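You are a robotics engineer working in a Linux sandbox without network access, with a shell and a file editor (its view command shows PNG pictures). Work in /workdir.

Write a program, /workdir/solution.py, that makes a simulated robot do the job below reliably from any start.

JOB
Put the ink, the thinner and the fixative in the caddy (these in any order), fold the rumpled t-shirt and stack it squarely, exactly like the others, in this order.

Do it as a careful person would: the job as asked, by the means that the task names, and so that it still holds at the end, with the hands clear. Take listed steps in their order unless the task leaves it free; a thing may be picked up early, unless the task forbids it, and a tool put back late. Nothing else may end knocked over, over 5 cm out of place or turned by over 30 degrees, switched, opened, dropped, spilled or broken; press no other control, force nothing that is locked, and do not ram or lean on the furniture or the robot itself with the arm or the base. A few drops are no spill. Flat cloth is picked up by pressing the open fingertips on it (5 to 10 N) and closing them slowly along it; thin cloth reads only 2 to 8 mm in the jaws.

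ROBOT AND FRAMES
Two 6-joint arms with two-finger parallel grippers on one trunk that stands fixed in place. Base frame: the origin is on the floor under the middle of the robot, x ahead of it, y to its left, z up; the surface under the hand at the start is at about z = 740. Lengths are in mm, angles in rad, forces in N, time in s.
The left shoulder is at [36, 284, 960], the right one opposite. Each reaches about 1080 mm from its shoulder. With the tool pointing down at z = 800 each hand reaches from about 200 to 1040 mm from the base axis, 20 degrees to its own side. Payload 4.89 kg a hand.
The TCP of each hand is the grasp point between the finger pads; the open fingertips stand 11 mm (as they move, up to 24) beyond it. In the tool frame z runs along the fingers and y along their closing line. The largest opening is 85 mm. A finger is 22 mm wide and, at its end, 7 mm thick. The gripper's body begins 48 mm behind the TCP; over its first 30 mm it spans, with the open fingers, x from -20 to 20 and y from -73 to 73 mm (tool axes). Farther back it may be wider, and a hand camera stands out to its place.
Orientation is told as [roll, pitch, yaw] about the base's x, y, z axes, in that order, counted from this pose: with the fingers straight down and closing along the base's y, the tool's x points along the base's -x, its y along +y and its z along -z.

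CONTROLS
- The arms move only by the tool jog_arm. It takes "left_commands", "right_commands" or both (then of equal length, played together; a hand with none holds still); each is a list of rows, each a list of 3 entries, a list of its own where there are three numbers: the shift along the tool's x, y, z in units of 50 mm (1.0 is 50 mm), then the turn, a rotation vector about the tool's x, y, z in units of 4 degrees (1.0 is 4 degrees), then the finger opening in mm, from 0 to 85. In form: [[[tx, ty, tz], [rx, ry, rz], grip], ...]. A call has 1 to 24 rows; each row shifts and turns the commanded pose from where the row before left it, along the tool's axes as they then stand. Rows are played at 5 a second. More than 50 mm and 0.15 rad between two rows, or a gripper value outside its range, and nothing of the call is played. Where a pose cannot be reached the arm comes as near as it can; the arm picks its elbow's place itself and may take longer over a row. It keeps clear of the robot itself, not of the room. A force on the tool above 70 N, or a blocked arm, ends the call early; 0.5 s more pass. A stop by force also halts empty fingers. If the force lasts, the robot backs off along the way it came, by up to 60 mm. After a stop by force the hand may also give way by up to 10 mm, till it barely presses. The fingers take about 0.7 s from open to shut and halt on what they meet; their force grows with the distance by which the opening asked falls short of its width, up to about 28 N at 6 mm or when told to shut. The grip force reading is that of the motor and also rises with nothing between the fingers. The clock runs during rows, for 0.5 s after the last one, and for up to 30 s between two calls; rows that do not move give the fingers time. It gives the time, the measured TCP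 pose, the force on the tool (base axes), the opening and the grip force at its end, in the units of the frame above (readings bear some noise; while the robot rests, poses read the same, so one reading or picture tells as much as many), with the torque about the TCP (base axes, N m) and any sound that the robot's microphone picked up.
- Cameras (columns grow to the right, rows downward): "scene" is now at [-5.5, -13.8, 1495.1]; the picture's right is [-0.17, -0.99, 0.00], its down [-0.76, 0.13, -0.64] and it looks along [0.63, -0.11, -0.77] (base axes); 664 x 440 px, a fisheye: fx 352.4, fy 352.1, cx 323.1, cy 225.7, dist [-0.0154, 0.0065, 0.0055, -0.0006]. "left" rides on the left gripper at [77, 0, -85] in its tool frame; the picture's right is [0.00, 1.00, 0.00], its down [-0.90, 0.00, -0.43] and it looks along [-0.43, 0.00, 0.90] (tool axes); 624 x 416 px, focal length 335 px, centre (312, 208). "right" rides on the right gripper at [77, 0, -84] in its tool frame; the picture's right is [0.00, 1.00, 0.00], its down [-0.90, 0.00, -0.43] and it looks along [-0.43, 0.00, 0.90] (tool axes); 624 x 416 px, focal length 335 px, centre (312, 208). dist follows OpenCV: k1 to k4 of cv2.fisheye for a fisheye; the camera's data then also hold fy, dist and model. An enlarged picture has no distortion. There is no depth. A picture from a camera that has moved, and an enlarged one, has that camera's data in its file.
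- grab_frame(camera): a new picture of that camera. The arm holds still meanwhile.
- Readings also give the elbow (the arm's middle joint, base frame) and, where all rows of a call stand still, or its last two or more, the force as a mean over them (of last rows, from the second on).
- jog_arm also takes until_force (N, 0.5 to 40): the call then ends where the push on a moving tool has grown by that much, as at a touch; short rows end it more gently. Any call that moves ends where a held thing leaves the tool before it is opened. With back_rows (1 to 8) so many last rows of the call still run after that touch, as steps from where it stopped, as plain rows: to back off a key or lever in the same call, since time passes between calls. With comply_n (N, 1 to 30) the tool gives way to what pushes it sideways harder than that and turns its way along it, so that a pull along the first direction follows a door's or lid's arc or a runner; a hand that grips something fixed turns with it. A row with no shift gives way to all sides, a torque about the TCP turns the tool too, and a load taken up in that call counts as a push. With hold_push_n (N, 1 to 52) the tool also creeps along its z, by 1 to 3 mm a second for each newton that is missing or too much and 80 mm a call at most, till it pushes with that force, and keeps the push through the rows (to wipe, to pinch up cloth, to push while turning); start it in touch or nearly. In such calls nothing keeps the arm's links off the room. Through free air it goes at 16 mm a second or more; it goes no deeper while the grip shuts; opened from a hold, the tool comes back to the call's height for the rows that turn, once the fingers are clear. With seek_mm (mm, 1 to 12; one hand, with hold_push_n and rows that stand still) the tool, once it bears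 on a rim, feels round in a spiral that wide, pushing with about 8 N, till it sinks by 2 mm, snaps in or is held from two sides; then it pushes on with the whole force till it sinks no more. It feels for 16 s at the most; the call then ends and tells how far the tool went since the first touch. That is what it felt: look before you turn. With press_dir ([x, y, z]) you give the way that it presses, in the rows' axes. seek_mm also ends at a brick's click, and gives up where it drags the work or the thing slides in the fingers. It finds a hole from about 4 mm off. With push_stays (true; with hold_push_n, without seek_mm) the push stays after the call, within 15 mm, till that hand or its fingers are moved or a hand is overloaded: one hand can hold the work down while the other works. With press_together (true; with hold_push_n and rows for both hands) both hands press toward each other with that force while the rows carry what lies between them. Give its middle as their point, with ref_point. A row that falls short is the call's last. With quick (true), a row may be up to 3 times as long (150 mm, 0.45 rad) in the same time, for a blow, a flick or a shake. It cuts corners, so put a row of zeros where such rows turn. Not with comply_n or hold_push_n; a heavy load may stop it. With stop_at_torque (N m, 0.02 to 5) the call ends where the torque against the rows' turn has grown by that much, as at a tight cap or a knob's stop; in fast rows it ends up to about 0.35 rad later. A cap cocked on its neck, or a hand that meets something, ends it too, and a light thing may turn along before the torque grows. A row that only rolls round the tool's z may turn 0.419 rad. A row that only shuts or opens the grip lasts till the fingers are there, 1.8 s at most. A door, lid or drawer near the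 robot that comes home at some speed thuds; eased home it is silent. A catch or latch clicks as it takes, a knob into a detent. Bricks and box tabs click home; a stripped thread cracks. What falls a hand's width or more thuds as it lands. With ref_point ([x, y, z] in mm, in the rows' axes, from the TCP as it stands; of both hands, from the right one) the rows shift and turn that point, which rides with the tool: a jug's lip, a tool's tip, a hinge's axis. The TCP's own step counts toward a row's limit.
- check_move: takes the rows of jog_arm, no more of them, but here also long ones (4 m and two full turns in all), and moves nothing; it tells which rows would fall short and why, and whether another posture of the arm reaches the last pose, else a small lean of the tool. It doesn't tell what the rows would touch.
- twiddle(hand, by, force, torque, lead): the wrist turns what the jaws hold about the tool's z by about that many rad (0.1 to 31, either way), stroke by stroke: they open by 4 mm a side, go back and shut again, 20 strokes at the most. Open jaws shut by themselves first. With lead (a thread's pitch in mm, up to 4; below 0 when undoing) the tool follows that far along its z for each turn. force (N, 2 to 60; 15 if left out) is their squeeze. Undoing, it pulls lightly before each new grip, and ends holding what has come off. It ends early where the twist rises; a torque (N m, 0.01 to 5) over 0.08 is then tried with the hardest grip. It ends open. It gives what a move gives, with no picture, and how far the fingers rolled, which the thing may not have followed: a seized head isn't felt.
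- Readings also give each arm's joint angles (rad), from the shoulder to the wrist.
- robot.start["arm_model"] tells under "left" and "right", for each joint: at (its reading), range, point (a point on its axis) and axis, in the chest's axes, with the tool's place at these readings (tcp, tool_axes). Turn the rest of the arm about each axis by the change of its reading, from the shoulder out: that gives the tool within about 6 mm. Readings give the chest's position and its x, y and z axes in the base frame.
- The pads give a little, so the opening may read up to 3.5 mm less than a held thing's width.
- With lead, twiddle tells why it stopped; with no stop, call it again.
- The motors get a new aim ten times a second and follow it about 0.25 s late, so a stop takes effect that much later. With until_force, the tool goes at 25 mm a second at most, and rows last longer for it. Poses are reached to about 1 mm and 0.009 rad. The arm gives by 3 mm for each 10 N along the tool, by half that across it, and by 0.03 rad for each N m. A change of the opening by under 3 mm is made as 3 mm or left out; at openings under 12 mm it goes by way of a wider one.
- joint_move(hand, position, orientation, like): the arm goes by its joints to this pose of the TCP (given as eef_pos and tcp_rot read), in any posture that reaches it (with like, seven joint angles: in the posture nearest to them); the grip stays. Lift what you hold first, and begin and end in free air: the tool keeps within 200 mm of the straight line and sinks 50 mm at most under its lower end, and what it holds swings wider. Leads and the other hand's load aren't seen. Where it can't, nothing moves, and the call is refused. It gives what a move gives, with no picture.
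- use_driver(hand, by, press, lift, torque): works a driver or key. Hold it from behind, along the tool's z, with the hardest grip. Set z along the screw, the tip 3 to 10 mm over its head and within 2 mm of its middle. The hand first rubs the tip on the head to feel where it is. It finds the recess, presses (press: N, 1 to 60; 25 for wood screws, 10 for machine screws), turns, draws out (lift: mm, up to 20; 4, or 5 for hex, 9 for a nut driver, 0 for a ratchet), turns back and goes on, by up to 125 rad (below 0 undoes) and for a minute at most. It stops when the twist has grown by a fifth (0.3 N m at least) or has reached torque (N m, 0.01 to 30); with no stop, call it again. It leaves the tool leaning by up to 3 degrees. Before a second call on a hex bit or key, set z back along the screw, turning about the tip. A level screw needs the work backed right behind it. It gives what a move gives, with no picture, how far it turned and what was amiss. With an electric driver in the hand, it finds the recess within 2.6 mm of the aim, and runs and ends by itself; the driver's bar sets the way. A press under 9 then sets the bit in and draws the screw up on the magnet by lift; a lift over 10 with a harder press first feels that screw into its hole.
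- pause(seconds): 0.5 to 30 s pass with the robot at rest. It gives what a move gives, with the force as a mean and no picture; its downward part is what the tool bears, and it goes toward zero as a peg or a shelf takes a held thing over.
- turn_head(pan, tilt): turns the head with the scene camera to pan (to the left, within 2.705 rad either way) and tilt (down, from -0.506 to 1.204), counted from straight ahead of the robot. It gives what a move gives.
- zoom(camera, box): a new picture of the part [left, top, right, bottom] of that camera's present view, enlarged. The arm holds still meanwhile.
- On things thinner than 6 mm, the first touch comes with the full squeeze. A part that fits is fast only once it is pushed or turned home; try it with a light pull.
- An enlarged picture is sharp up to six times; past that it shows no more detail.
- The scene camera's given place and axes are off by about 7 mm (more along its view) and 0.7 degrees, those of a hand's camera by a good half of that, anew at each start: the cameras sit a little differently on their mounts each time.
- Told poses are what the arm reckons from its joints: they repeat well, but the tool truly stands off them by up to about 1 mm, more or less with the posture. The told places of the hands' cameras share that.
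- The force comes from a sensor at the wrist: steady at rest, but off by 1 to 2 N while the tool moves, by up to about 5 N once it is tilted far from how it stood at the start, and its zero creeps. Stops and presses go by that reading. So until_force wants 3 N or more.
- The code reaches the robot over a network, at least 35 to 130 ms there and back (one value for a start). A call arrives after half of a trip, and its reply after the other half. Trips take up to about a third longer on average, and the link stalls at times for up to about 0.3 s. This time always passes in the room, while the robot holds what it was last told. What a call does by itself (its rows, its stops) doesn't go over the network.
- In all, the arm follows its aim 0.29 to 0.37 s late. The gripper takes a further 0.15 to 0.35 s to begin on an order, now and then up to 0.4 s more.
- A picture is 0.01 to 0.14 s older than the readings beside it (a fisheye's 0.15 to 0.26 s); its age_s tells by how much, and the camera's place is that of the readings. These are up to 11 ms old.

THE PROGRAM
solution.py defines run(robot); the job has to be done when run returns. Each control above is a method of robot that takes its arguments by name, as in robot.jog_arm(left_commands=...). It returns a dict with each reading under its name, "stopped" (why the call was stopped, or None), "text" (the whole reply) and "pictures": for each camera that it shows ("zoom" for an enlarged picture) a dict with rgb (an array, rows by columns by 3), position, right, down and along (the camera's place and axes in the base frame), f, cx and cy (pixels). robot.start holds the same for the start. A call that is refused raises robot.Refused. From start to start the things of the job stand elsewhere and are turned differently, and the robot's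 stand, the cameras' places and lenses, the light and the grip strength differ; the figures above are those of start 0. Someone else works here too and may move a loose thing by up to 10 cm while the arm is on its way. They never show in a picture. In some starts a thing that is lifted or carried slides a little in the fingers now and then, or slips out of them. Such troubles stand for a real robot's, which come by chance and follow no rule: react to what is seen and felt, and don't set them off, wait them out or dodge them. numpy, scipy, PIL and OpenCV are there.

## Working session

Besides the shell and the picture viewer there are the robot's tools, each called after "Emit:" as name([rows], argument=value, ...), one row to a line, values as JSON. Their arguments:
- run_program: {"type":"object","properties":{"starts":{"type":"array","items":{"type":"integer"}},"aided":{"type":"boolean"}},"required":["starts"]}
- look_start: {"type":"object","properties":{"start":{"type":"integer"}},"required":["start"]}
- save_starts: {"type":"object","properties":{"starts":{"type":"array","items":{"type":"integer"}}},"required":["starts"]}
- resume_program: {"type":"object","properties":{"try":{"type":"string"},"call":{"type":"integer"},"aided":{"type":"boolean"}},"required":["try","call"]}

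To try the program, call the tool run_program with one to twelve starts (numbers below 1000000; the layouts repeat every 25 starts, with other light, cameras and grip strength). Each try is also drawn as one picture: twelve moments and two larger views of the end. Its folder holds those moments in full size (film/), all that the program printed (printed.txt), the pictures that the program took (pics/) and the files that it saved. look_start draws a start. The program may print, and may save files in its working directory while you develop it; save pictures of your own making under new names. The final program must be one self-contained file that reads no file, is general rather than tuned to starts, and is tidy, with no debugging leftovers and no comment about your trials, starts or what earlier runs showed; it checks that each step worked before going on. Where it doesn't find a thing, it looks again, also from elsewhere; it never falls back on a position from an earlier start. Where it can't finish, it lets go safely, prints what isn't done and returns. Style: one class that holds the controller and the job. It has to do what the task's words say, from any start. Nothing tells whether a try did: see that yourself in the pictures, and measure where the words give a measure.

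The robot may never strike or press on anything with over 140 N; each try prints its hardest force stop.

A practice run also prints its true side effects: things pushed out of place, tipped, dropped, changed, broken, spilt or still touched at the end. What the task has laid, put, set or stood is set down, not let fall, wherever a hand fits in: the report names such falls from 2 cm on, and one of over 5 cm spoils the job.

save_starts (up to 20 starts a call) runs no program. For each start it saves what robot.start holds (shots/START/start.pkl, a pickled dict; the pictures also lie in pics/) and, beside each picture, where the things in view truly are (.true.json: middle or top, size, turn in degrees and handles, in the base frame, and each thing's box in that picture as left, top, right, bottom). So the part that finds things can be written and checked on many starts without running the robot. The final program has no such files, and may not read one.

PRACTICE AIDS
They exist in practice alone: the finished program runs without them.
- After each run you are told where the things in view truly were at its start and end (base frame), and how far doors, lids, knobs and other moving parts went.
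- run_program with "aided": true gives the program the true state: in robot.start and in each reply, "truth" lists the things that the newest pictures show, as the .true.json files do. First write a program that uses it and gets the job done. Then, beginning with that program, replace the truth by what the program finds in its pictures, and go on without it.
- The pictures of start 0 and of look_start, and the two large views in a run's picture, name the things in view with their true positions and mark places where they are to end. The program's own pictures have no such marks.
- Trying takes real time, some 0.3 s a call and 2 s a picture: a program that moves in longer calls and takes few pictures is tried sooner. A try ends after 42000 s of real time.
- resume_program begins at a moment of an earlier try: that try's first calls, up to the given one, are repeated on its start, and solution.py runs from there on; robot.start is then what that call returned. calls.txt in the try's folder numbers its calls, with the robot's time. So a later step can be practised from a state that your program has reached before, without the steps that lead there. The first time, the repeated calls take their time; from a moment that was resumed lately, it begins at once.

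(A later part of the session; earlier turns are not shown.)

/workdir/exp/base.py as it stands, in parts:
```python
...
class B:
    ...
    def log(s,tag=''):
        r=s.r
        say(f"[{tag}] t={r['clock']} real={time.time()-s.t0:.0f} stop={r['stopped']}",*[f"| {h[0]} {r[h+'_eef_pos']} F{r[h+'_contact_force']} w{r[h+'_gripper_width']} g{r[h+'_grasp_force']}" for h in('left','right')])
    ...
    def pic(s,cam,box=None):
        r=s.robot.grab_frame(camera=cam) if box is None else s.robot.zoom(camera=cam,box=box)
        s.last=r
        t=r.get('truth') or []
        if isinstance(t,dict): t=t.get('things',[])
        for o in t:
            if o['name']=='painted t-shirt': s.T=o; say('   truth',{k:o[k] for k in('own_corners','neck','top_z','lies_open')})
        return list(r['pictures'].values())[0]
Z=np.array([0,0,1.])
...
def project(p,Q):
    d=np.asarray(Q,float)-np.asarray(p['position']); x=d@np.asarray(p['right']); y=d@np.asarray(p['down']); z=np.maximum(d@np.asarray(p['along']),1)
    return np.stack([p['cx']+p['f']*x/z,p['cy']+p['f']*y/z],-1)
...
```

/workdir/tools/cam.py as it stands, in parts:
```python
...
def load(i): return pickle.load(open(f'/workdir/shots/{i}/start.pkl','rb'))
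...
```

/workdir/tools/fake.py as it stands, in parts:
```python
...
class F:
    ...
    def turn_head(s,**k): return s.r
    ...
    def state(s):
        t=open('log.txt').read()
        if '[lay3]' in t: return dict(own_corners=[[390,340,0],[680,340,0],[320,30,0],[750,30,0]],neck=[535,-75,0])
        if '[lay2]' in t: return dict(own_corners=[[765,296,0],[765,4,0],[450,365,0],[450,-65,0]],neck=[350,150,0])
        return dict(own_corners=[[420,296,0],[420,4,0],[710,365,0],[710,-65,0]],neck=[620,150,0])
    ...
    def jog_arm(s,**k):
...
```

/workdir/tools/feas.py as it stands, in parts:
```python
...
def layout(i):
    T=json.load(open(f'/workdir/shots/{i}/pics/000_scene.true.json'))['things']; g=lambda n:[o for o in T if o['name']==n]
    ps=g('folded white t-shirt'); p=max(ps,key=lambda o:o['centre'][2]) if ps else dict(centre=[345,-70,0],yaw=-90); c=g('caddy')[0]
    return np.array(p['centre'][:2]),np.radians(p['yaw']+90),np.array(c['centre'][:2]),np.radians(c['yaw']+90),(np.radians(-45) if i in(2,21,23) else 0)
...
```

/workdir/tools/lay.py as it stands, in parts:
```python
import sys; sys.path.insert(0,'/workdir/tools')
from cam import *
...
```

View /workdir/view/all.png

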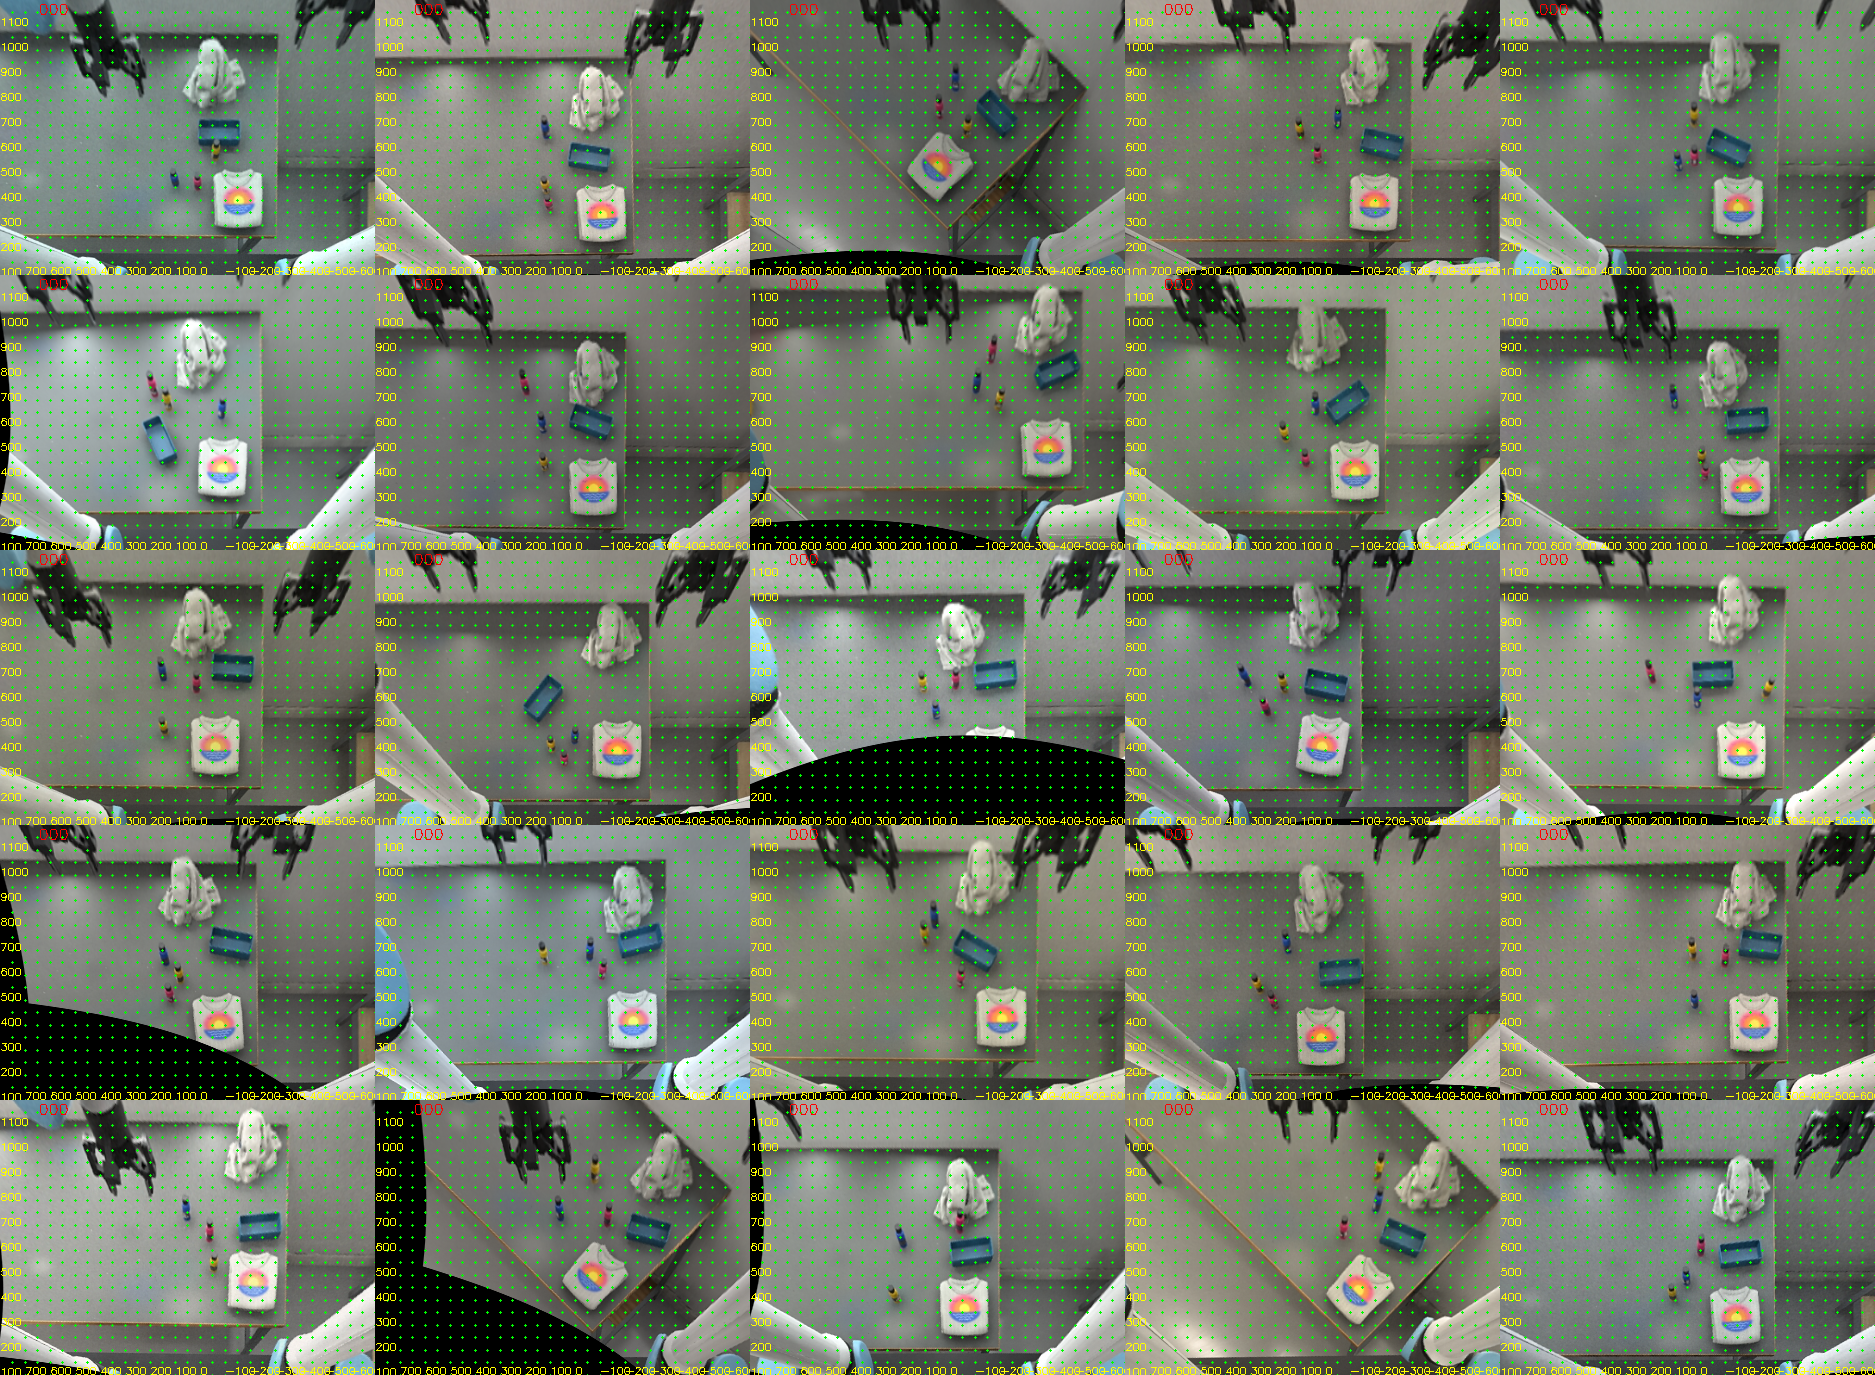

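View /workdir/runs/008_start144/film.png

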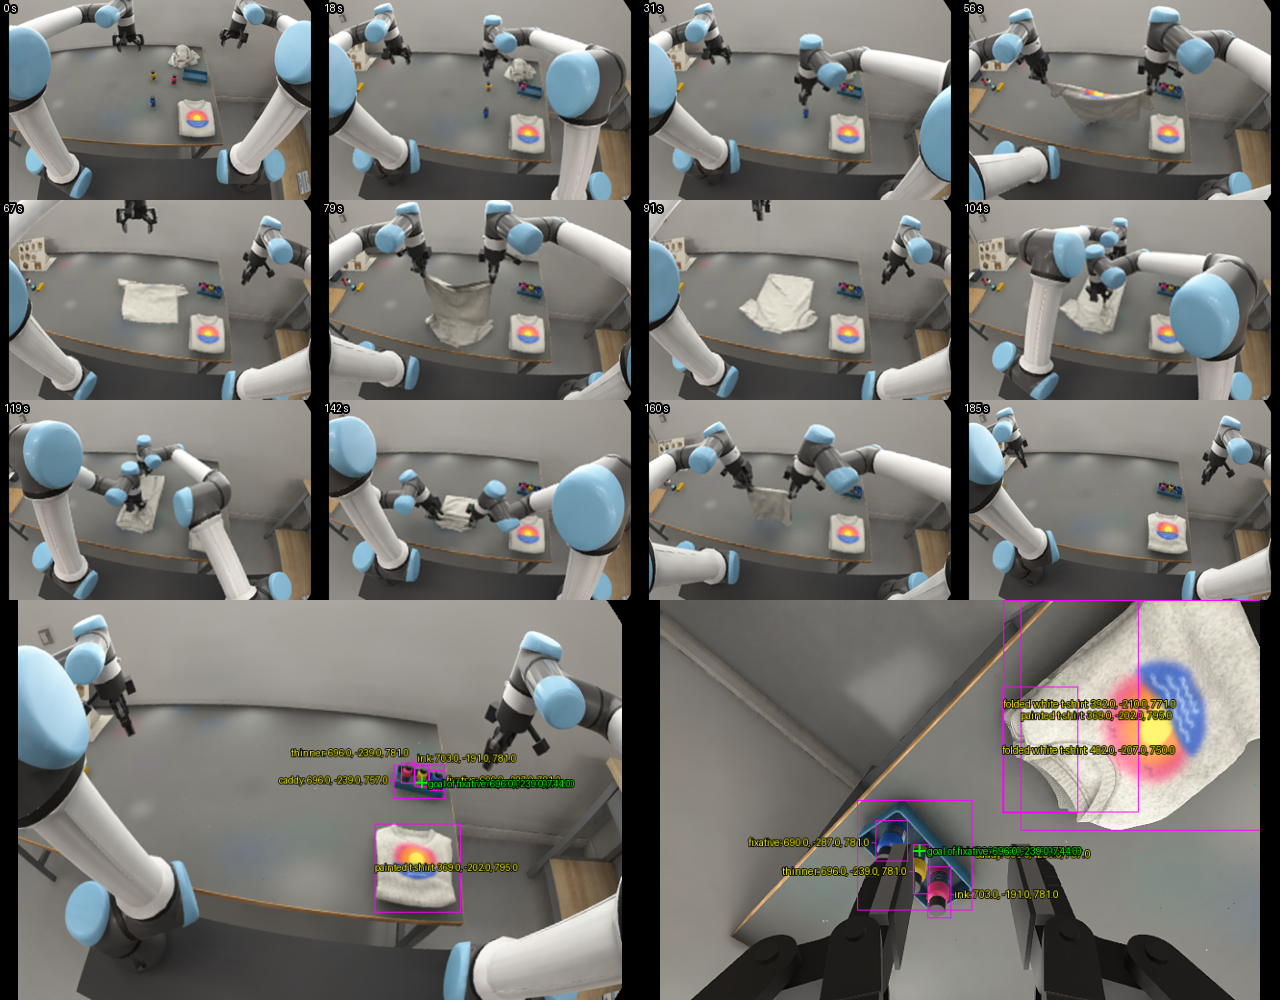

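```bash
mkdir -p /workdir/src && cd /workdir && cat > src/1_motion.py <<'EOF'
"""Puts three bottles in a caddy, then folds a rumpled t-shirt and stacks it on the pile of folded ones.

Lengths are in mm, angles in degrees.
A pose is [x, y, z, lean x, lean y, yaw, opening]: where the shut fingertips are, which way and how far the fingers
lean off the vertical, and their turn. A track is a list of poses; tracks of the two hands are played in step.
A frame is (origin, axis) on the table; a point in it is (along the axis, to the left of it).
A box is (frame, half sizes, height of its top).
"""
import itertools

import cv2
import numpy as np
from scipy import ndimage
from scipy.spatial import cKDTree
from scipy.spatial.transform import Rotation

TABLE, HOVER = 740.0, 900.0
SIDE = {"left": 1, "right": -1}
BASE = {hand: np.array([60.0, 420.0 * side]) for hand, side in SIDE.items()}
REST = {"left": np.array([430.0, 560, 1080, 0, 0, -60, 36]), "right": np.array([430.0, -450, 1080, 0, 0, 60, 36])}
DOWN = np.diag([-1.0, 1.0, -1.0])
UP = np.array([0.0, 0.0, 1.0])
FINGERTIP = 24.0

CELL = 2.0
GRID = np.stack(np.meshgrid(np.arange(100, 1400, CELL), np.arange(-750, 950, CELL), indexing="ij"), -1)
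BOTTLE_HUES = {"ink": (315, 368), "thinner": (36, 66), "fixative": (214, 250)}
CADDY_HUES = (180, 212)

# Half of the flat shirt, from the collar to the hem, and the size that it is folded to.
SHIRT = np.array([(0, 55), (30, 100), (60, 145), (112, 230), (185, 195), (230, 156), (340, 156), (445, 156)], float)
FOLDED_LENGTH, FOLDED_HALF_WIDTH = 223.0, 92.0


def way(angle):
    return np.stack([np.cos(np.radians(angle)), np.sin(np.radians(angle))], -1)


def bearing(vector):
    return np.degrees(np.arctan2(vector[..., 1], vector[..., 0]))


def length(vector):
    return np.linalg.norm(vector, axis=-1)


def unit(vector):
    return vector / max(length(vector), 1e-9)


def left_of(vector):
    return np.stack([-vector[..., 1], vector[..., 0]], -1)


def wrap(angle, period=360):
    return (angle + period / 2) % period - period / 2


def place(frame, along, across=0.0):
    return frame[0] + along * frame[1] + across * left_of(frame[1])


def local(frame, points):
    return (points - frame[0]) @ frame[1], (points - frame[0]) @ left_of(frame[1])


class Job:
    """The two-arm controller and the job. A step that fails raises RuntimeError and is taken up again by its caller."""

    def __init__(self, robot):
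        self.robot = robot
        self.state = robot.start
        self.opening = {hand: 85.0 for hand in SIDE}
        self.boxes = {}
        self.table = self.table_depth = self.table_right = None
        self.cloth = self.outline = self.cloth_tree = self.cloth_centre = None
        self.print_area = 0.0

    # ---------------------------------------------------------------- the arms

    @staticmethod
    def pose(point, z, yaw, opening, lean=(0.0, 0.0)):
        return np.array([point[0], point[1], z, lean[0], lean[1], yaw, opening], float)

    @staticmethod
    def altered(pose, z=None, opening=None):
        return np.array([*pose[:2], pose[2] if z is None else z, *pose[3:6], pose[6] if opening is None else opening])

    @staticmethod
    def axes(pose):
        """The tool's axes, as columns."""
        lean = cv2.Rodrigues(np.radians([pose[4], -pose[3], 0.0]))[0]
        return lean @ cv2.Rodrigues(np.radians([0.0, 0.0, pose[5]]))[0] @ DOWN

    def where(self, hand):
        """The measured pose, with its yaw counted the way the wrist is wound."""
        axes = Rotation.from_euler("xyz", self.state[hand + "_tcp_rot"]).as_matrix() @ DOWN
        tip = np.array(self.state[hand + "_eef_pos"]) + FINGERTIP * axes[:, 2]
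        lean = unit(axes[:2, 2]) * np.degrees(np.arccos(min(-axes[2, 2], 1.0)))
        turn = self.axes(self.pose(tip, 0, 0, 0, lean)).T @ axes
        joints = np.degrees(self.state[hand + "_joint angles"])
        wound = SIDE[hand] * (joints[6] - joints[0])
        return self.pose(tip, tip[2], wound + wrap(-bearing(turn[:2, 0]) - wound), self.opening[hand], lean)

    def posture(self, hand, pose):
        """The tool's axes, the arm's forward direction, shoulder to forearm's end, and the wrist's roll."""
        axes = self.axes(pose)
        wrist = pose[:3] - (242 + FINGERTIP) * axes[:, 2] - [*BASE[hand], 960]
        heading = bearing(wrist) + SIDE[hand] * np.degrees(np.arcsin(134 / max(length(wrist[:2]), 140)))
        ahead = np.append(way(heading), 0)
        (x, y, z), (ax, ay, _) = axes[:, 2], ahead
        link = unit(np.array([-z * ax, -z * ay, x * ax + y * ay]))
        forearm_end = wrist - 100 * link
        roll = bearing(-(link @ axes))
        roll += 360 * np.round((pose[5] - heading - roll) / 360)
        return axes, ahead, np.array([forearm_end @ ahead, forearm_end[2]]), roll

    def fit(self, hand, pose):
        """The pose with the extra lean that the arm needs to reach it, and a yaw that the wrist can give."""
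        def strain(trial):
            forward, up = self.posture(hand, trial)[2]
            span = np.hypot(max(forward, 0), up)
            return span - np.clip(span, 160, 803)

        sign = np.sign(strain(pose))
        if sign:
            lean = self.pose((0, 0), 0, 0, 0, sign * way(bearing(pose[:2] - BASE[hand]) + 8 * SIDE[hand]))
            low, high = 0.0, 66.0
            for _ in range(8):
                middle = (low + high) / 2
                low, high = (middle, high) if sign * strain(pose + middle * lean) > 0 else (low, middle)
            pose = pose + high * lean
        roll = self.posture(hand, pose)[3]
        return pose - self.pose((0, 0), 0, roll - np.clip(roll, -168, 168), 0)

    def body(self, hand, pose):
        """Balls (x, y, z, radius) that cover the arm; the last ten are the fingers."""
        axes, ahead, reach, _ = self.posture(hand, pose)
        x, y, z = axes.T
        span = np.clip(length(reach), 40, 816)
        raised = bearing(reach) + np.degrees(np.arccos((425 ** 2 + span ** 2 - 392 ** 2) / (850 * span)))
        shoulder = np.append(BASE[hand], 960)
        elbow, forearm_end = (shoulder + a * ahead + b * UP for a, b in (425 * way(raised), reach))
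        inward = -SIDE[hand] * np.append(left_of(ahead), 0)
        tcp = pose[:3] - FINGERTIP * z
        wrist = tcp - 242 * z
        links = [(shoulder + 138 * inward, elbow + 138 * inward, 62), (elbow, elbow + 150 * inward, 65),
                 (elbow + 7 * inward, forearm_end + 7 * inward, 48),
                 (forearm_end - 10 * inward, forearm_end + 144 * inward, 48), (forearm_end + 134 * inward, wrist, 48),
                 (wrist - 20 * z, tcp - 100 * z, 45), (tcp - 65 * z + 40 * y, tcp - 65 * z - 40 * y, 24),
                 (tcp - 95 * z + 60 * x, tcp - 95 * z + 85 * x, 25), (tcp - 110 * z - 30 * x, tcp - 110 * z - 50 * x, 22),
                 (tcp - 50 * z, tcp + 14 * z, 16)]
        ends = np.array([[[*a, radius], [*b, radius]] for a, b, radius in links])
        share = np.linspace(0, 1, 10)[:, None]
        return (ends[:, :1] * (1 - share) + ends[:, 1:] * share).reshape(-1, 4)

    @staticmethod
    def gap(first, second):
        return (length(first[:, None, :3] - second[:, :3]) - first[:, None, 3] - second[:, 3]).min()

    @staticmethod
    def off_box(box, points):
        """Level distance from a box; below zero inside it."""
        along, across = np.abs(local(box[0], points)) - np.reshape(box[1], (2,) + (1,) * (np.ndim(points) - 1))
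        return np.hypot(np.maximum(along, 0), np.maximum(across, 0)) + np.minimum(np.maximum(along, across), 0)

    def headroom(self, body):
        """How far a hand, its fingers aside, keeps off the table and the things on it."""
        balls = body[:-10]
        room = balls[:, 2] - TABLE
        for box in self.boxes.values():
            room = np.minimum(room, np.hypot(np.maximum(self.off_box(box, balls[:, :2]), 0),
                                             np.maximum(balls[:, 2] - box[2], 0)))
        return (room - balls[:, 3]).min()

    def arms_gap(self, poses):
        return self.gap(*(self.body(hand, poses[hand]) for hand in SIDE))

    def row(self, start, goal):
        before, after = self.axes(start), self.axes(goal)
        shift = goal[:3] - start[:3] - FINGERTIP * (after - before)[:, 2]
        return shift @ before, cv2.Rodrigues(before.T @ after)[0].ravel()

    def move(self, tracks, step=45.0, **options):
        """Leads the hands through their tracks; tells whether they got there without a stop."""
        now = {hand: self.where(hand) for hand in SIDE}
        rows = {hand: [] for hand in tracks}
        least_gap = min(self.arms_gap(now) - 5, 0)
        for goals in zip(*tracks.values()):
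            goals = {hand: self.fit(hand, goal) for hand, goal in zip(tracks, goals)}
            count, excess = 0, np.inf
            while excess > 1:
                count = max(count + 1, int(np.ceil(count * min(excess, 60))))
                if count > 150:
                    raise RuntimeError("no smooth way for the arm")
                legs = {hand: [now[hand]] + [self.fit(hand, pose) for pose in np.linspace(now[hand], goal, count + 1)[1:]]
                        for hand, goal in goals.items()}
                steps = {hand: [self.row(a, b) for a, b in zip(leg, leg[1:])] for hand, leg in legs.items()}
                excess = max(max(length(shift) / step, length(turn) / 0.14)
                             for leg in steps.values() for shift, turn in leg)
            for index in range(count, 0, -2):
                if self.arms_gap({**now, **{hand: leg[index] for hand, leg in legs.items()}}) < least_gap:
                    raise RuntimeError("the arms would meet")
            for hand, goal in goals.items():
                rows[hand] += [[(shift / 50).tolist(), (np.degrees(turn) / 4).tolist(), float(goal[6])]
                               for shift, turn in steps[hand]]
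                now[hand] = legs[hand][-1]
        return self.play(rows, **options)

    def play(self, rows, **options):
        for first in range(0, len(next(iter(rows.values()))), 24):
            part = {hand: listed[first:first + 24] for hand, listed in rows.items()}
            self.state = self.robot.jog_arm(**{hand + "_commands": part[hand] for hand in part}, **options)
            self.opening.update({hand: part[hand][-1][2] for hand in part})
            if self.state["stopped"]:
                return False
        return True

    def fingers(self, hands, opening, rows=1, **options):
        return self.play({hand: [[[0, 0, 0], [0, 0, 0], float(opening)]] * rows for hand in hands}, **options)

    def width(self, hand):
        return self.state[hand + "_gripper_width"]

    def travel(self, goals):
        """Takes the hands through the air to their goals by a route on which the arms keep apart."""
        now = {hand: self.where(hand) for hand in SIDE}
        low = {hand: [self.altered(pose, z=HOVER)] for hand, pose in now.items() if pose[2] < HOVER - 45}
        if low:
            self.move(low)
            now = {hand: self.where(hand) for hand in SIDE}
        rest = {hand: self.altered(REST[hand], opening=self.opening[hand]) for hand in SIDE}
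        goals = {hand: self.fit(hand, goal) for hand, goal in goals.items()}
        end = {**now, **goals} if self.arms_gap({**now, **goals}) > 150 else {**rest, **goals}

        def least_gap(route):
            return min(self.arms_gap({hand: self.fit(hand, a[hand] + share * (b[hand] - a[hand])) for hand in SIDE})
                       for a, b in zip([now] + route, route) for share in np.linspace(0.1, 1, 8))

        routes = [[end]] + [[{**now, hand: end[hand]}, end] for hand in SIDE]
        routes += [[{**now, first: rest[first]}, {**end, first: rest[first]}, end] for first in SIDE] + [[rest, end]]
        enough = min(40, self.arms_gap(end) - 5, self.arms_gap(now) - 5)
        route = next((route for route in routes if least_gap(route) >= enough), routes[-1])
        if not self.move({hand: [stage[hand] for stage in route] for hand in SIDE}):
            raise RuntimeError("an arm was stopped on its way")

    def best_tracks(self, options):
        """Of several sets of tracks, each with the cameras on either side, the one that leaves the most room."""
        best, best_score, best_room = None, -np.inf, None
        for rank, tracks in enumerate(options):
            choices = []
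            for hand, track in tracks.items():
                first_roll = self.posture(hand, self.fit(hand, self.pose(track[0], track[0][2], 0, 0, track[0][3:5])))[3]
                turned = wrap(track[0][5] + first_roll, 180) - first_roll - track[0][5]
                turns = [turned, turned - 180 * np.sign(wrap(track[0][5] + first_roll, 180) or 1)]
                choices.append([self.rated(hand, np.array(track) + self.pose((0, 0), 0, turn, 0)) for turn in turns])
            for chosen in itertools.product(*choices):
                room = min(choice["room"] for choice in chosen)
                if len(chosen) == 2:
                    room = min(room, *(self.gap(a, b) for a, b in zip(chosen[0]["bodies"], chosen[1]["bodies"])))
                score = min(room, 30) - sum(choice["cost"] for choice in chosen) - 3 * rank
                if score > best_score:
                    best, best_score, best_room = dict(zip(tracks, (choice["track"] for choice in chosen))), score, room
            if best_room >= 30:
                break
        if best_room < 3:
            raise RuntimeError("no room for the hands")
        return best

    def rated(self, hand, track):
        """A track turned so that both fingertips meet the table at its start, with its room and what it lacks."""
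        for turn in sorted(range(-90, 91, 5), key=abs):
            turned = track + self.pose((0, 0), 0, turn, 0)
            if abs(self.axes(self.fit(hand, turned[0]))[2, 1]) < 0.09:
                break
        fitted = [self.fit(hand, pose) for pose in turned]
        bodies = [self.body(hand, pose) for pose in fitted]
        unwound = np.abs(np.array(fitted)[:, 5] - turned[:, 5])
        cost = unwound[0] + 0.3 * unwound.max() + 0.01 * abs(turned[0, 5] - REST[hand][5])
        return {"track": list(turned), "bodies": bodies, "room": min(map(self.headroom, bodies)), "cost": cost}

    def lean_needed(self, hand, points, z=TABLE):
        """The lean with which a hand reaches these points at a height; large where it can't."""
        ranges = np.arange(600, 1101, 25.0)
        leans = [length(self.fit("left", self.pose(BASE["left"] + [r, 0], z, 0, 0))[3:5]) for r in ranges]
        distance = length(points - BASE[hand])
        return np.interp(distance, ranges, leans) + np.maximum(distance - 1050, 0) + np.maximum(280 - distance, 0)

EOF
cat > src/2_vision.py <<'EOF'
    # ---------------------------------------------------------------- seeing

    @staticmethod
    def project(picture, points):
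        """Columns and rows at which points show in a picture, and their depth."""
        rays = np.asarray(points, np.float32) - np.float32(picture["position"])
        x, y, depth = (rays @ np.float32(picture[axis]) for axis in ("right", "down", "along"))
        if picture.get("model") == "fisheye":
            off_axis = np.maximum(np.hypot(x, y), 1e-3)
            angle = np.arctan2(off_axis, depth)
            scale = angle * np.polyval([*picture["dist"][::-1], 1], angle ** 2) / off_axis
        else:
            scale = 1 / np.maximum(depth, 1)
        columns = picture["cx"] + picture["f"] * x * scale
        rows = picture["cy"] + picture.get("fy", picture["f"]) * y * scale
        return np.float32(columns), np.float32(rows), depth

    def picture(self, camera):
        """A new picture, white-balanced, with a mask of where no arm or held thing is in the way."""
        picture = dict(self.robot.grab_frame(camera=camera)["pictures"][camera])
        free = np.ones(picture["rgb"].shape[:2], np.uint8)
        if camera in SIDE:
            free[190 if self.opening[camera] == 0 else 250:] = 0
        for hand in SIDE.keys() - {camera}:
            balls = self.body(hand, self.where(hand))
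            for column, row, depth, radius in zip(*self.project(picture, balls[:, :3]), balls[:, 3]):
                if depth > 100:
                    cv2.circle(free, (int(column), int(row)), int(picture["f"] * (radius + 12) / depth), 0, -1)
        rgb = np.float32(picture["rgb"])
        samples = rgb[free > 0][::5] + 1
        picture["rgb"] = rgb / np.median(samples / samples.mean(1, keepdims=True), axis=0)
        picture["free"] = free
        return picture

    def top_view(self, pictures, z, without=()):
        """The plane at height z on GRID: in each cell the darkest sight of it, which sheds glare and parallax."""
        view, seen = np.zeros(GRID.shape[:2] + (3,), np.float32), np.zeros(GRID.shape[:2], bool)
        for picture in pictures:
            free = picture["free"].copy()
            for frame, (half_length, half_width), top in (self.boxes[name] for name in without):
                corners = [[*place(frame, a * (half_length + 8), b * (half_width + 8)), height]
                           for a in (-1, 1) for b in (-1, 1) for height in (TABLE, top)]
                columns, rows, depth = self.project(picture, corners)
                if depth.min() > 20:
                    cv2.fillConvexPoly(free, cv2.convexHull(np.int32(np.stack([columns, rows], 1))), 0)
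            columns, rows, _ = self.project(picture, np.dstack([GRID, np.full(seen.shape, z)]))
            rgb = cv2.remap(picture["rgb"], columns, rows, cv2.INTER_LINEAR, borderMode=cv2.BORDER_REPLICATE)
            shown = cv2.remap(free, columns, rows, cv2.INTER_NEAREST) > 0
            taken = shown & (~seen | (rgb.max(2) < view.max(2)))
            view[taken] = rgb[taken]
            seen |= shown
        return view, seen

    def overview(self, pan=-0.05):
        """A picture from the head, with the arms drawn back."""
        self.travel({hand: self.altered(REST[hand], opening=self.opening[hand]) for hand in SIDE})
        self.state = self.robot.turn_head(pan=pan, tilt=0.9)
        return [self.picture("scene")]

    def survey(self, centre, height, offsets, hand=None):
        """Pictures from a hand's camera at a height over the table, at offsets across the arm's direction."""
        hand = hand or min(SIDE, key=lambda hand: length(centre - BASE[hand]))
        outward = unit(centre - BASE[hand])
        across = -SIDE[hand] * left_of(outward)
        centre = BASE[hand] + outward * np.clip(length(centre - BASE[hand]), 330, 940)
        opening = 0 if self.width(hand) > 20 and self.opening[hand] == 0 else 60
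        pictures = []
        for offset in offsets:
            pose = self.pose(centre + across * (offset + 77), TABLE + height - 109, bearing(across), opening)
            self.travel({hand: pose})
            pictures.append(self.picture(hand))
        return pictures

    @staticmethod
    def coloured(view, hues, saturation=0.55):
        hue, purity, value = cv2.split(cv2.cvtColor(cv2.GaussianBlur(view, (0, 0), 0.7), cv2.COLOR_RGB2HSV))
        return ((hue - hues[0]) % 360 <= hues[1] - hues[0]) & (purity > saturation) & (purity * value > 18)

    @staticmethod
    def patches(mask, least_area, join=0):
        """The mask's connected parts, largest first; parts closer than join count as one."""
        size = int(join / CELL) + 1
        labels, count = ndimage.label(cv2.dilate(np.uint8(mask), np.ones((size, size))))
        areas = np.bincount(labels[mask], minlength=count + 1) * CELL ** 2
        return [mask & (labels == label) for label in np.argsort(-areas) if areas[label] >= least_area]

    @staticmethod
    def rectangle(points):
        """Centre and long axis, and half sizes, of the smallest rectangle around the points."""
        centre, sizes, angle = cv2.minAreaRect(np.float32(points))
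        return (np.array(centre), way(angle + 90 * (sizes[1] > sizes[0]))), np.sort(sizes)[::-1] / 2

    @staticmethod
    def white(view, seen):
        """Where white cloth shows: what lies on the bright side of sharp edges."""
        nearest = ndimage.distance_transform_edt(~seen, return_distances=False, return_indices=True)
        value = np.log(cv2.GaussianBlur(view.max(2)[tuple(nearest)], (0, 0), 0.8) + 5)
        window = np.ones((7, 7))
        darkest, brightest = cv2.erode(value, window), cv2.dilate(value, window)
        grey = np.uint8(np.clip((value - 3) * 98, 0, 255))
        level = cv2.threshold(grey[seen], 0, 255, cv2.THRESH_OTSU)[0]
        seeds = np.zeros(seen.shape, np.int32)
        seeds[seen & (grey < level) & (brightest - darkest < 0.12)] = 1
        seeds[seen & (grey > level) & (value - darkest > 0.3) & (brightest - value < 0.12)] = 2
        mask = seen & (cv2.watershed(cv2.merge([grey] * 3), seeds) == 2)
        mask = cv2.morphologyEx(np.uint8(mask), cv2.MORPH_CLOSE, np.ones((3, 3)))
        return cv2.morphologyEx(np.uint8(ndimage.binary_fill_holes(mask)), cv2.MORPH_OPEN, np.ones((5, 5))) > 0

    def find_print(self, view, seen):
        """The frame of a shirt's print, a sun over a sea: its axis points to the collar."""
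        sun, sea = (seen & self.coloured(view, hues, 0.3) for hues in ((320, 385), (208, 250)))
        both = np.minimum(*(cv2.blur(np.float32(part), (55, 55)) for part in (sun, sea))) * (55 * CELL) ** 2
        if both.max() < 1300:
            return None
        centre = GRID[both > 0.9 * both.max()].mean(0)
        near = length(GRID - centre) < 85
        sun, sea = (GRID[self.patches(part & near, 0, join=6)[0]] for part in (sun, sea))
        return (sun.mean(0) + sea.mean(0)) / 2, unit(sun.mean(0) - sea.mean(0))

    def find_pile(self, pictures, z):
        """The pile's frame (its axis points to the collar), its half sizes and its print's frame."""
        view, seen = self.top_view(pictures, z)
        motif = self.find_print(view, seen)
        if motif is None:
            return None
        white = self.white(view, seen & (length(GRID - motif[0]) < 230))
        points = next((GRID[part] for part in self.patches(white, 20000)), None)
        if points is None:
            return None
        axis = self.rectangle(points)[0][1]
        axis = way(bearing(motif[1]) + wrap(bearing(axis) - bearing(motif[1]), 90))
        low, high = np.percentile(local((motif[0], axis), points), [0.5, 99.5], axis=1)
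        return (place((motif[0], axis), *(low + high) / 2), axis), (high - low) / 2, motif

    def find_table(self, pictures):
        """The table's front edge, a wood-coloured line just before the pile, and its far edge, against the wall."""
        view, seen = self.top_view(pictures, TABLE)
        (centre, axis), (half_length, _), _ = self.boxes["pile"]
        warmth = (view[..., 0] - view[..., 2]) / (view.max(2) + 10) * seen

        def profile(image, frame, depths):
            points = place(frame, depths[:, None, None], np.arange(-50, 500, 5.0)[:, None])
            return ndimage.map_coordinates(image, np.moveaxis((points - GRID[0, 0]) / CELL, -1, 0), order=1)

        depths = np.arange(-half_length - 150, -half_length + 20, CELL)
        frames = [(centre, way(bearing(axis) + turn)) for turn in np.arange(-20, 20.1, 0.5)]
        lines = np.array([profile(warmth, frame, depths).mean(1) for frame in frames])
        lines -= ndimage.median_filter(lines, (1, 15))
        turn, front = np.unravel_index(lines.argmax(), lines.shape)
        self.table = place(frames[turn], depths[front]), frames[turn][1]
        depths = np.arange(550, 1000, CELL)
        shade = np.median(profile(np.log(view.max(2) + 5), self.table, depths), axis=1)
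        self.table_depth = depths[np.argmax(shade[4:] - shade[:-4]) + 2]

    def on_table(self):
        along, across = local(self.table, GRID)
        return (along > 0) & (along < self.table_depth - 12) & (across > -330) & (across < 1000)

    def find_caddy(self, pictures):
        """The caddy's box, as tall as the bottles in it, or None."""
        view, seen = self.top_view(pictures, TABLE + 30)
        for part in self.patches(seen & self.on_table() & self.coloured(view, CADDY_HUES, 0.45), 3500, join=6):
            part = cv2.morphologyEx(np.uint8(part), cv2.MORPH_OPEN, np.ones((2, 2))) > 0
            frame, half = self.rectangle(GRID[part])
            if 65 < half[0] < 110 and 28 < half[1] < 70:
                return frame, np.array([81.0, 39.0]), TABLE + 80
        return None

    def find_bottles(self, pictures):
        """For each bottle that shows, the frame and the half sizes of its coloured part."""
        view, seen = self.top_view(pictures, TABLE + 38)
        free = seen & self.on_table() & (self.off_box(self.boxes["pile"], GRID) > -25)
        found = {}
        for name, hues in BOTTLE_HUES.items():
            mask = cv2.morphologyEx(np.uint8(free & self.coloured(view, hues, 0.6)), cv2.MORPH_OPEN, np.ones((2, 2)))
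            shapes = [self.rectangle(GRID[part]) for part in self.patches(mask > 0, 200, join=24)]
            shapes = [(frame, half) for frame, half in shapes if 8 < half[1] < 26 and half[0] < 50]
            if shapes:
                found[name] = min(shapes, key=lambda shape: length(shape[0][0] - self.boxes["caddy"][0][0]))
        return found

    def find_cloth(self, pictures, z):
        """Takes the largest white thing beside the pile for the shirt; tells whether all of it was in sight."""
        view, seen = self.top_view(pictures, z, without=("pile", "caddy"))
        parts = self.patches(self.white(view, seen & self.on_table()), 12000)
        if not parts:
            return False
        self.take_cloth(parts[0])
        inside = cv2.erode(np.uint8(parts[0]), np.ones((5, 5))) > 0
        self.print_area = (inside & self.coloured(view, (208, 420), 0.35)).sum() * CELL ** 2
        rim = cv2.dilate(np.uint8(parts[0]), np.ones((5, 5))) > 0
        return (rim & ~self.top_view(pictures, z)[1]).sum() < 20

    def take_cloth(self, mask):
        contour = max(cv2.findContours(np.uint8(mask), cv2.RETR_EXTERNAL, cv2.CHAIN_APPROX_NONE)[0], key=len)[:, 0]
        self.outline = GRID[contour[:, 1], contour[:, 0]]
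        self.cloth = GRID[mask]
        self.cloth_tree = cKDTree(self.cloth)
        self.cloth_centre = self.cloth.mean(0)

    def on_cloth(self, points):
        return self.cloth_tree.query(points, distance_upper_bound=CELL)[0] < CELL

EOF
cat > tools/vt.py <<'EOF'
"""offline harness: builds Job from src and feeds it stored pictures"""
import sys,glob,json,time,numpy as np,cv2
sys.path.insert(0,'/workdir/tools'); from cam import load,loadpic
np.set_printoptions(suppress=True,precision=1,linewidth=200)
exec(''.join(open(f).read() for f in sorted(glob.glob('/workdir/src/[0-9]*.py'))))
class R:
    def __init__(s,start): s.start=start; s.next=None
    def grab_frame(s,camera): return {'pictures':{camera:s.next or s.start['pictures'][camera]}}
def truth(i):
    T=json.load(open(f'/workdir/shots/{i}/pics/000_scene.true.json'))['things']; d={}
    for o in sorted(T,key=lambda o:o['centre'][2]): d[o['name']]=o
    return d
def px(p): return (int((p[1]-GRID[0,0,1])/CELL),int((p[0]-GRID[0,0,0])/CELL))
def poly(im,P,c,closed=True): cv2.polylines(im,[np.int32([px(p) for p in P])],closed,c,1)
def boxpts(b): return [place(b[0],a*b[1][0],c*b[1][1]) for a,c in((1,1),(1,-1),(-1,-1),(-1,1))]
def crop(im,x0,x1,y0,y1,s=1,tag=''):
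    a,b=px((x0,y0)),px((x1,y1)); im=cv2.copyMakeBorder(im,200,200,200,200,0); im=np.ascontiguousarray(im[a[1]+200:b[1]+200,a[0]+200:b[0]+200][::-1,::-1])
    im=cv2.resize(im,None,fx=s,fy=s,interpolation=cv2.INTER_AREA if s<1 else cv2.INTER_LINEAR); cv2.putText(im,str(tag),(3,12),0,.45,(255,255,0)); return im
def sheet(name,ims,cols):
    h=max(i.shape[0] for i in ims); w=max(i.shape[1] for i in ims); ims=[cv2.copyMakeBorder(i,0,h-i.shape[0],0,w-i.shape[1],0) for i in ims]
    while len(ims)%cols: ims.append(np.zeros_like(ims[0]))
    cv2.imwrite(f'/workdir/view/{name}.png',np.vstack([np.hstack(ims[i:i+cols]) for i in range(0,len(ims),cols)])[:,:,::-1])
u8=lambda v:np.ascontiguousarray(np.uint8(np.clip(v,0,255)))
EOF
cat > /tmp/t1.py <<'EOF'
exec(open('/workdir/tools/vt.py').read())
ims=[]
for i in list(range(30))+list(range(44,295,25)):
    j=Job(R(load(i))); T=truth(i); t0=time.process_time(); P=[j.picture('scene')]
    pile=j.find_pile(P,TABLE+30)
    if pile is None: print(i,'no pile'); continue
    j.boxes['pile']=(pile[0],pile[1],785); j.find_table(P); c=j.find_caddy(P)
    if c is None: print(i,'no caddy'); continue
    j.boxes['caddy']=c; B=j.find_bottles(P); ok=j.find_cloth(P,TABLE+40)
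    e=lambda p,n:np.round(p-T[n]['centre'][:2]).astype(int) if n in T else None
    print(i,'pile',e(pile[0][0],'folded white t-shirt'),pile[1].round(),round(bearing(pile[0][1])),'tab',round(bearing(j.table[1]),1),j.table_depth.round(),'cad',e(c[0][0],'caddy'),round(wrap(bearing(c[0][1])-T['caddy']['yaw'],180)),*[e(B[n][0][0],n) if n in B else n+'?' for n in BOTTLE_HUES],'heap',None if j.cloth is None else e(j.cloth_centre,'painted t-shirt'),ok,round(time.process_time()-t0,1))
    im=u8(j.top_view(P,TABLE+20)[0]); poly(im,boxpts(j.boxes['pile']),(0,255,0)); poly(im,boxpts(c),(0,255,0))
    poly(im,[place(j.table,a,b) for a,b in((0,-300),(0,900),(j.table_depth,900),(j.table_depth,-300))],(255,0,0))
    if j.cloth is not None: poly(im,j.outline,(255,0,255))
    for n in B: poly(im,boxpts(B[n]),(0,255,255))
    if i<25: ims.append(crop(im,120,1200,-600,700,.55,i))
sheet('t1',ims,5)
EOF
python3 /tmp/t1.py
```

```text
Traceback (most recent call last):
  File "/tmp/t1.py", line 4, in <module>
    j=Job(R(load(i))); T=truth(i); t0=time.process_time(); P=[j.picture('scene')]
                         ~~~~~^^^
  File "<string>", line 11, in truth
  File "<string>", line 11, in <lambda>
KeyError: 'centre'
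```

```bash
cd /workdir; python3 -c "
import json
for o in json.load(open('shots/0/pics/000_scene.true.json'))['things']: print(o)
"; sed -i "s/for o in sorted(T,key/for o in sorted([o for o in T if 'centre' in o],key/" tools/vt.py; python3 /tmp/t1.py
```

```text
{'name': 'ink', 'centre': [442.0, 17.0, 777.0], 'size': [30.0, 29.0, 74.0], 'yaw': -4.0, 'tilt': 0, 'foot_top_z': [740.0, 814.0], 'box': [275, 260, 289, 285]}
{'name': 'paint caddy', 'top': [640.0, -65.0, 744.0], 'size': [154.0, 69.0], 'yaw': -90.0}
{'name': 'thinner', 'centre': [560.0, -52.0, 777.0], 'size': [30.0, 29.0, 74.0], 'yaw': 120.0, 'tilt': 0, 'foot_top_z': [740.0, 814.0], 'box': [298, 218, 311, 243]}
{'name': 'fixative', 'centre': [455.0, 106.0, 777.0], 'size': [30.0, 29.0, 74.0], 'yaw': 37.0, 'tilt': 0, 'foot_top_z': [740.0, 814.0], 'box': [239, 260, 254, 284]}
{'name': 'painted t-shirt', 'centre': [839.0, -41.0, 772.0], 'corners': [[768.0, 46.0, 743.0], [836.0, -168.0, 748.0], [913.0, -120.0, 742.0], [814.0, 79.0, 744.0]], 'top_z': 851.0, 'own_corners': [[765.0, -13.0, 741.0], [835.0, -34.0, 741.0], [845.0, -151.0, 741.0], [820.0, 52.0, 741.0]], 'lies_open': 0.21, 'neck': [907.0, -95.0, 745.0], 'box': [252, 137, 329, 190]}
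{'name': 'folded white t-shirt', 'centre': [384.0, -141.0, 771.0], 'size': [189.0, 229.0, 21.0], 'yaw': -88.0, 'tilt': 0, 'foot_top_z': [761.0, 782.0], 'box': [307, 244, 399, 331]}
{'name': 'caddy', 'centre': [640.0, -65.0, 757.0], 'size': [160.0, 75.0, 35.0], 'yaw': -90.0, 'tilt': 0, 'foot_top_z': [740.0, 775.0], 'box': [275, 194, 336, 229]}
{'name': 'folded white t-shirt', 'centre': [394.0, -137.0, 750.0], 'size': [189.0, 229.0, 21.0], 'yaw': -91.0, 'tilt': 0, 'foot_top_z': [738.0, 762.0], 'box': [306, 261, 391, 332]}
0 pile [ 8 -5] [107.  91.] 1 tab -0.3 814.0 cad [ 8 -7] 0 [ 9 -5] [14 -6] [12 -5] heap [-228  255] False 0.9
1 pile [-15  17] [105.  90.] 2 tab 0.4 790.0 cad [-18  21] 1 [-17  13] [-15  16] [-18  21] heap [-149  354] False 0.8
2 pile [ 5 16] [107.  93.] -45 tab -45.0 792.0 cad [-2 16] -2 [ 7 11] [-6 12] [ 9 13] heap [ 75 479] False 0.9
3 pile [-12   4] [106.  91.] -1 tab -0.0 792.0 cad [-14   6] 0 [-9  1] [-10   1] [-10   3] heap [-158  367] True 0.9
4 pile [13 -4] [109.  93.] 0 tab -1.0 822.0 cad [17 -4] -1 [22 -4] [29 -5] [21 -4] heap [-189  164] False 0.9
5 pile [61 11] [158. 152.] 0 tab 0.0 806.0 cad [4 5] 0 [16 10] [12  9] [12  8] heap [-157   80] False 0.8
6 pile None [105.  90.] 0 tab -1.0 792.0 cad [-17   1] -1 [-19  -5] [-7 -1] [-8 -3] heap [-218  382] False 0.9
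7 pile [ 1 15] [103.  94.] 2 tab -0.1 794.0 cad [-8 21] -1 [ 6 14] [ 6 13] [-10  13] heap [-227  225] False 0.9
8 pile [ 4 10] [109.  91.] 0 tab 0.0 822.0 cad [ 9 11] -1 [ 7 11] [13 14] [16 11] heap [-327  291] False 0.9
9 pile [-12 -12] [107.  93.] 1 tab -0.3 804.0 cad [-12 -12] 0 [-12 -10] [ -9 -11] [ -5 -10] heap [-249  330] False 0.9
10 pile [4 4] [109.  91.] 0 tab -0.5 820.0 cad [6 3] -1 [13  4] [10  6] [15  6] heap [-190  194] False 0.9
11 pile [0 1] [106.  91.] -1 tab -0.2 792.0 cad [-3 -1] 0 ink? [3 0] [2 1] heap [-190  194] False 0.8
12 no pile
13 pile [-1  9] [109.  90.] -9 tab 0.1 816.0 cad [ 1 11] 0 [ 6 13] [ 8 13] [-2  9] heap [-223  269] False 0.8
14 pile None [106.  91.] 0 tab -0.5 808.0 cad [ 2 10] -2 [14 13] [ 6 14] [ 8 13] heap [-225  177] False 0.8
15 pile [-5 23] [107.  91.] 5 tab -12.3 720.0 cad [-4 26] 0 [-1 23] [ 3 26] [-6 28] heap [-169   38] False 0.7
16 pile None [107.  93.] 0 tab 0.5 806.0 cad [ 5 -9] 1 [  8 -11] [  5 -12] [ -2 -10] heap [-191  225] False 0.8
17 pile [16  8] [110.  93.] 0 tab -0.5 838.0 cad [25 10] -1 [26 10] [38 13] [22 12] heap [-231  325] False 0.8
18 pile [ 6 -2] [108.  90.] 2 tab 0.0 814.0 cad [ 8 -4] 0 [12  0] [14  1] [17  0] heap [-223  440] False 0.7
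19 pile [4 3] [106.  91.] 0 tab 1.0 802.0 cad [2 7] 0 [8 6] [-4  7] [3 4] heap [-225  283] False 0.8
20 pile [31 53] [118. 164.] -30 tab -10.2 628.0 cad [0 6] 0 [11  5] thinner? [16  4] heap [-326  311] False 0.7
21 pile [-5  8] [107.  91.] -45 tab -45.5 796.0 cad [-11   8] 0 [-20   6] [-14   5] [-17   3] heap [-19 259] False 0.7
22 pile None [106.  89.] 1 tab 0.3 808.0 cad [6 4] 0 [15  6] [9 5] [1 7] heap [-145  224] False 0.8
23 pile [10 18] [110.  93.] -45 tab -44.5 826.0 cad [12 17] 0 [20 20] [34 16] [11 20] heap [ 12 372] False 0.8
24 pile [-19   2] [105.  91.] 4 tab -0.1 790.0 cad [-24   5] 0 [-17   3] [-17   1] [-18   0] heap [-200  330] False 0.9
25 pile [-6  2] [106.  91.] 0 tab 0.0 800.0 cad [-10   0] 0 [-2  2] [-11   0] [-2  1] heap [-380  293] False 0.9
26 pile [3 1] [106.  91.] 3 tab 0.7 808.0 cad [2 5] 1 [0 0] [2 3] [-8  6] heap [-199  306] False 0.8
27 no pile
28 pile [ 6 12] [107.  92.] 0 tab 1.0 814.0 cad [ 7 14] 1 [ 8 14] [10 16] [14 16] heap [-204  226] False 0.8
29 pile [ 5 -2] [105.  89.] 0 tab -0.0 780.0 cad [ 0 -1] 1 [ 6 -5] [ 0 -5] [ 4 -8] heap [-190  214] False 0.9
44 pile [1 3] [107.  93.] 0 tab -0.0 812.0 cad [1 4] -1 [8 5] [-3  7] [-1  5] heap [-207  212] False 0.8
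69 pile [-2  4] [106.  90.] 0 tab -0.5 802.0 cad [-6  2] -1 [3 1] [-6  1] [2 0] heap [-184  171] False 0.9
94 pile [-20  10] [108.  92.] 0 tab -0.5 800.0 cad [-21  10] -1 [-24  11] [-7 12] [-14   9] heap [-242  455] False 0.9
119 pile [-19  14] [107.  92.] 0 tab -0.0 798.0 cad [-23  15] -2 [-13  14] [-10  14] [-15  11] heap [-230  286] False 0.9
144 pile [-7 14] [107.  92.] 0 tab -0.0 800.0 cad [-10  16] 0 [-1 15] [ 1 15] [-3 16] heap [-205  266] False 0.8
169 pile None [104.  91.] -1 tab -0.6 790.0 cad [-21  -3] -2 [-9 -5] [-19  -7] [-11  -5] heap [-192  159] False 0.8
194 pile [9 4] [107.  92.] 0 tab -0.5 814.0 cad [7 3] -1 [16  3] [18  4] [12  4] heap [-211  330] False 0.8
219 pile [-2  8] [104.  90.] 0 tab 0.0 788.0 cad [-10  10] 0 [-3  6] [-11   1] [-4  5] heap [-155   80] False 0.7
244 pile [-10  12] [108.  92.] 0 tab -0.0 812.0 cad [-11  15] -1 [-12  15] [ 1 18] [-7 15] heap [-213  190] False 0.7
269 pile [-11  12] [107.  92.] 0 tab 0.0 800.0 cad [-13  13] -1 [-15  13] [-3 14] [-9 11] heap [-243  275] False 0.8
294 pile [-16   6] [106.  90.] 0 tab 0.5 788.0 cad [-23  11] 0 [-27   8] [-17   6] [-16   4] heap [-256  159] False 0.8
```

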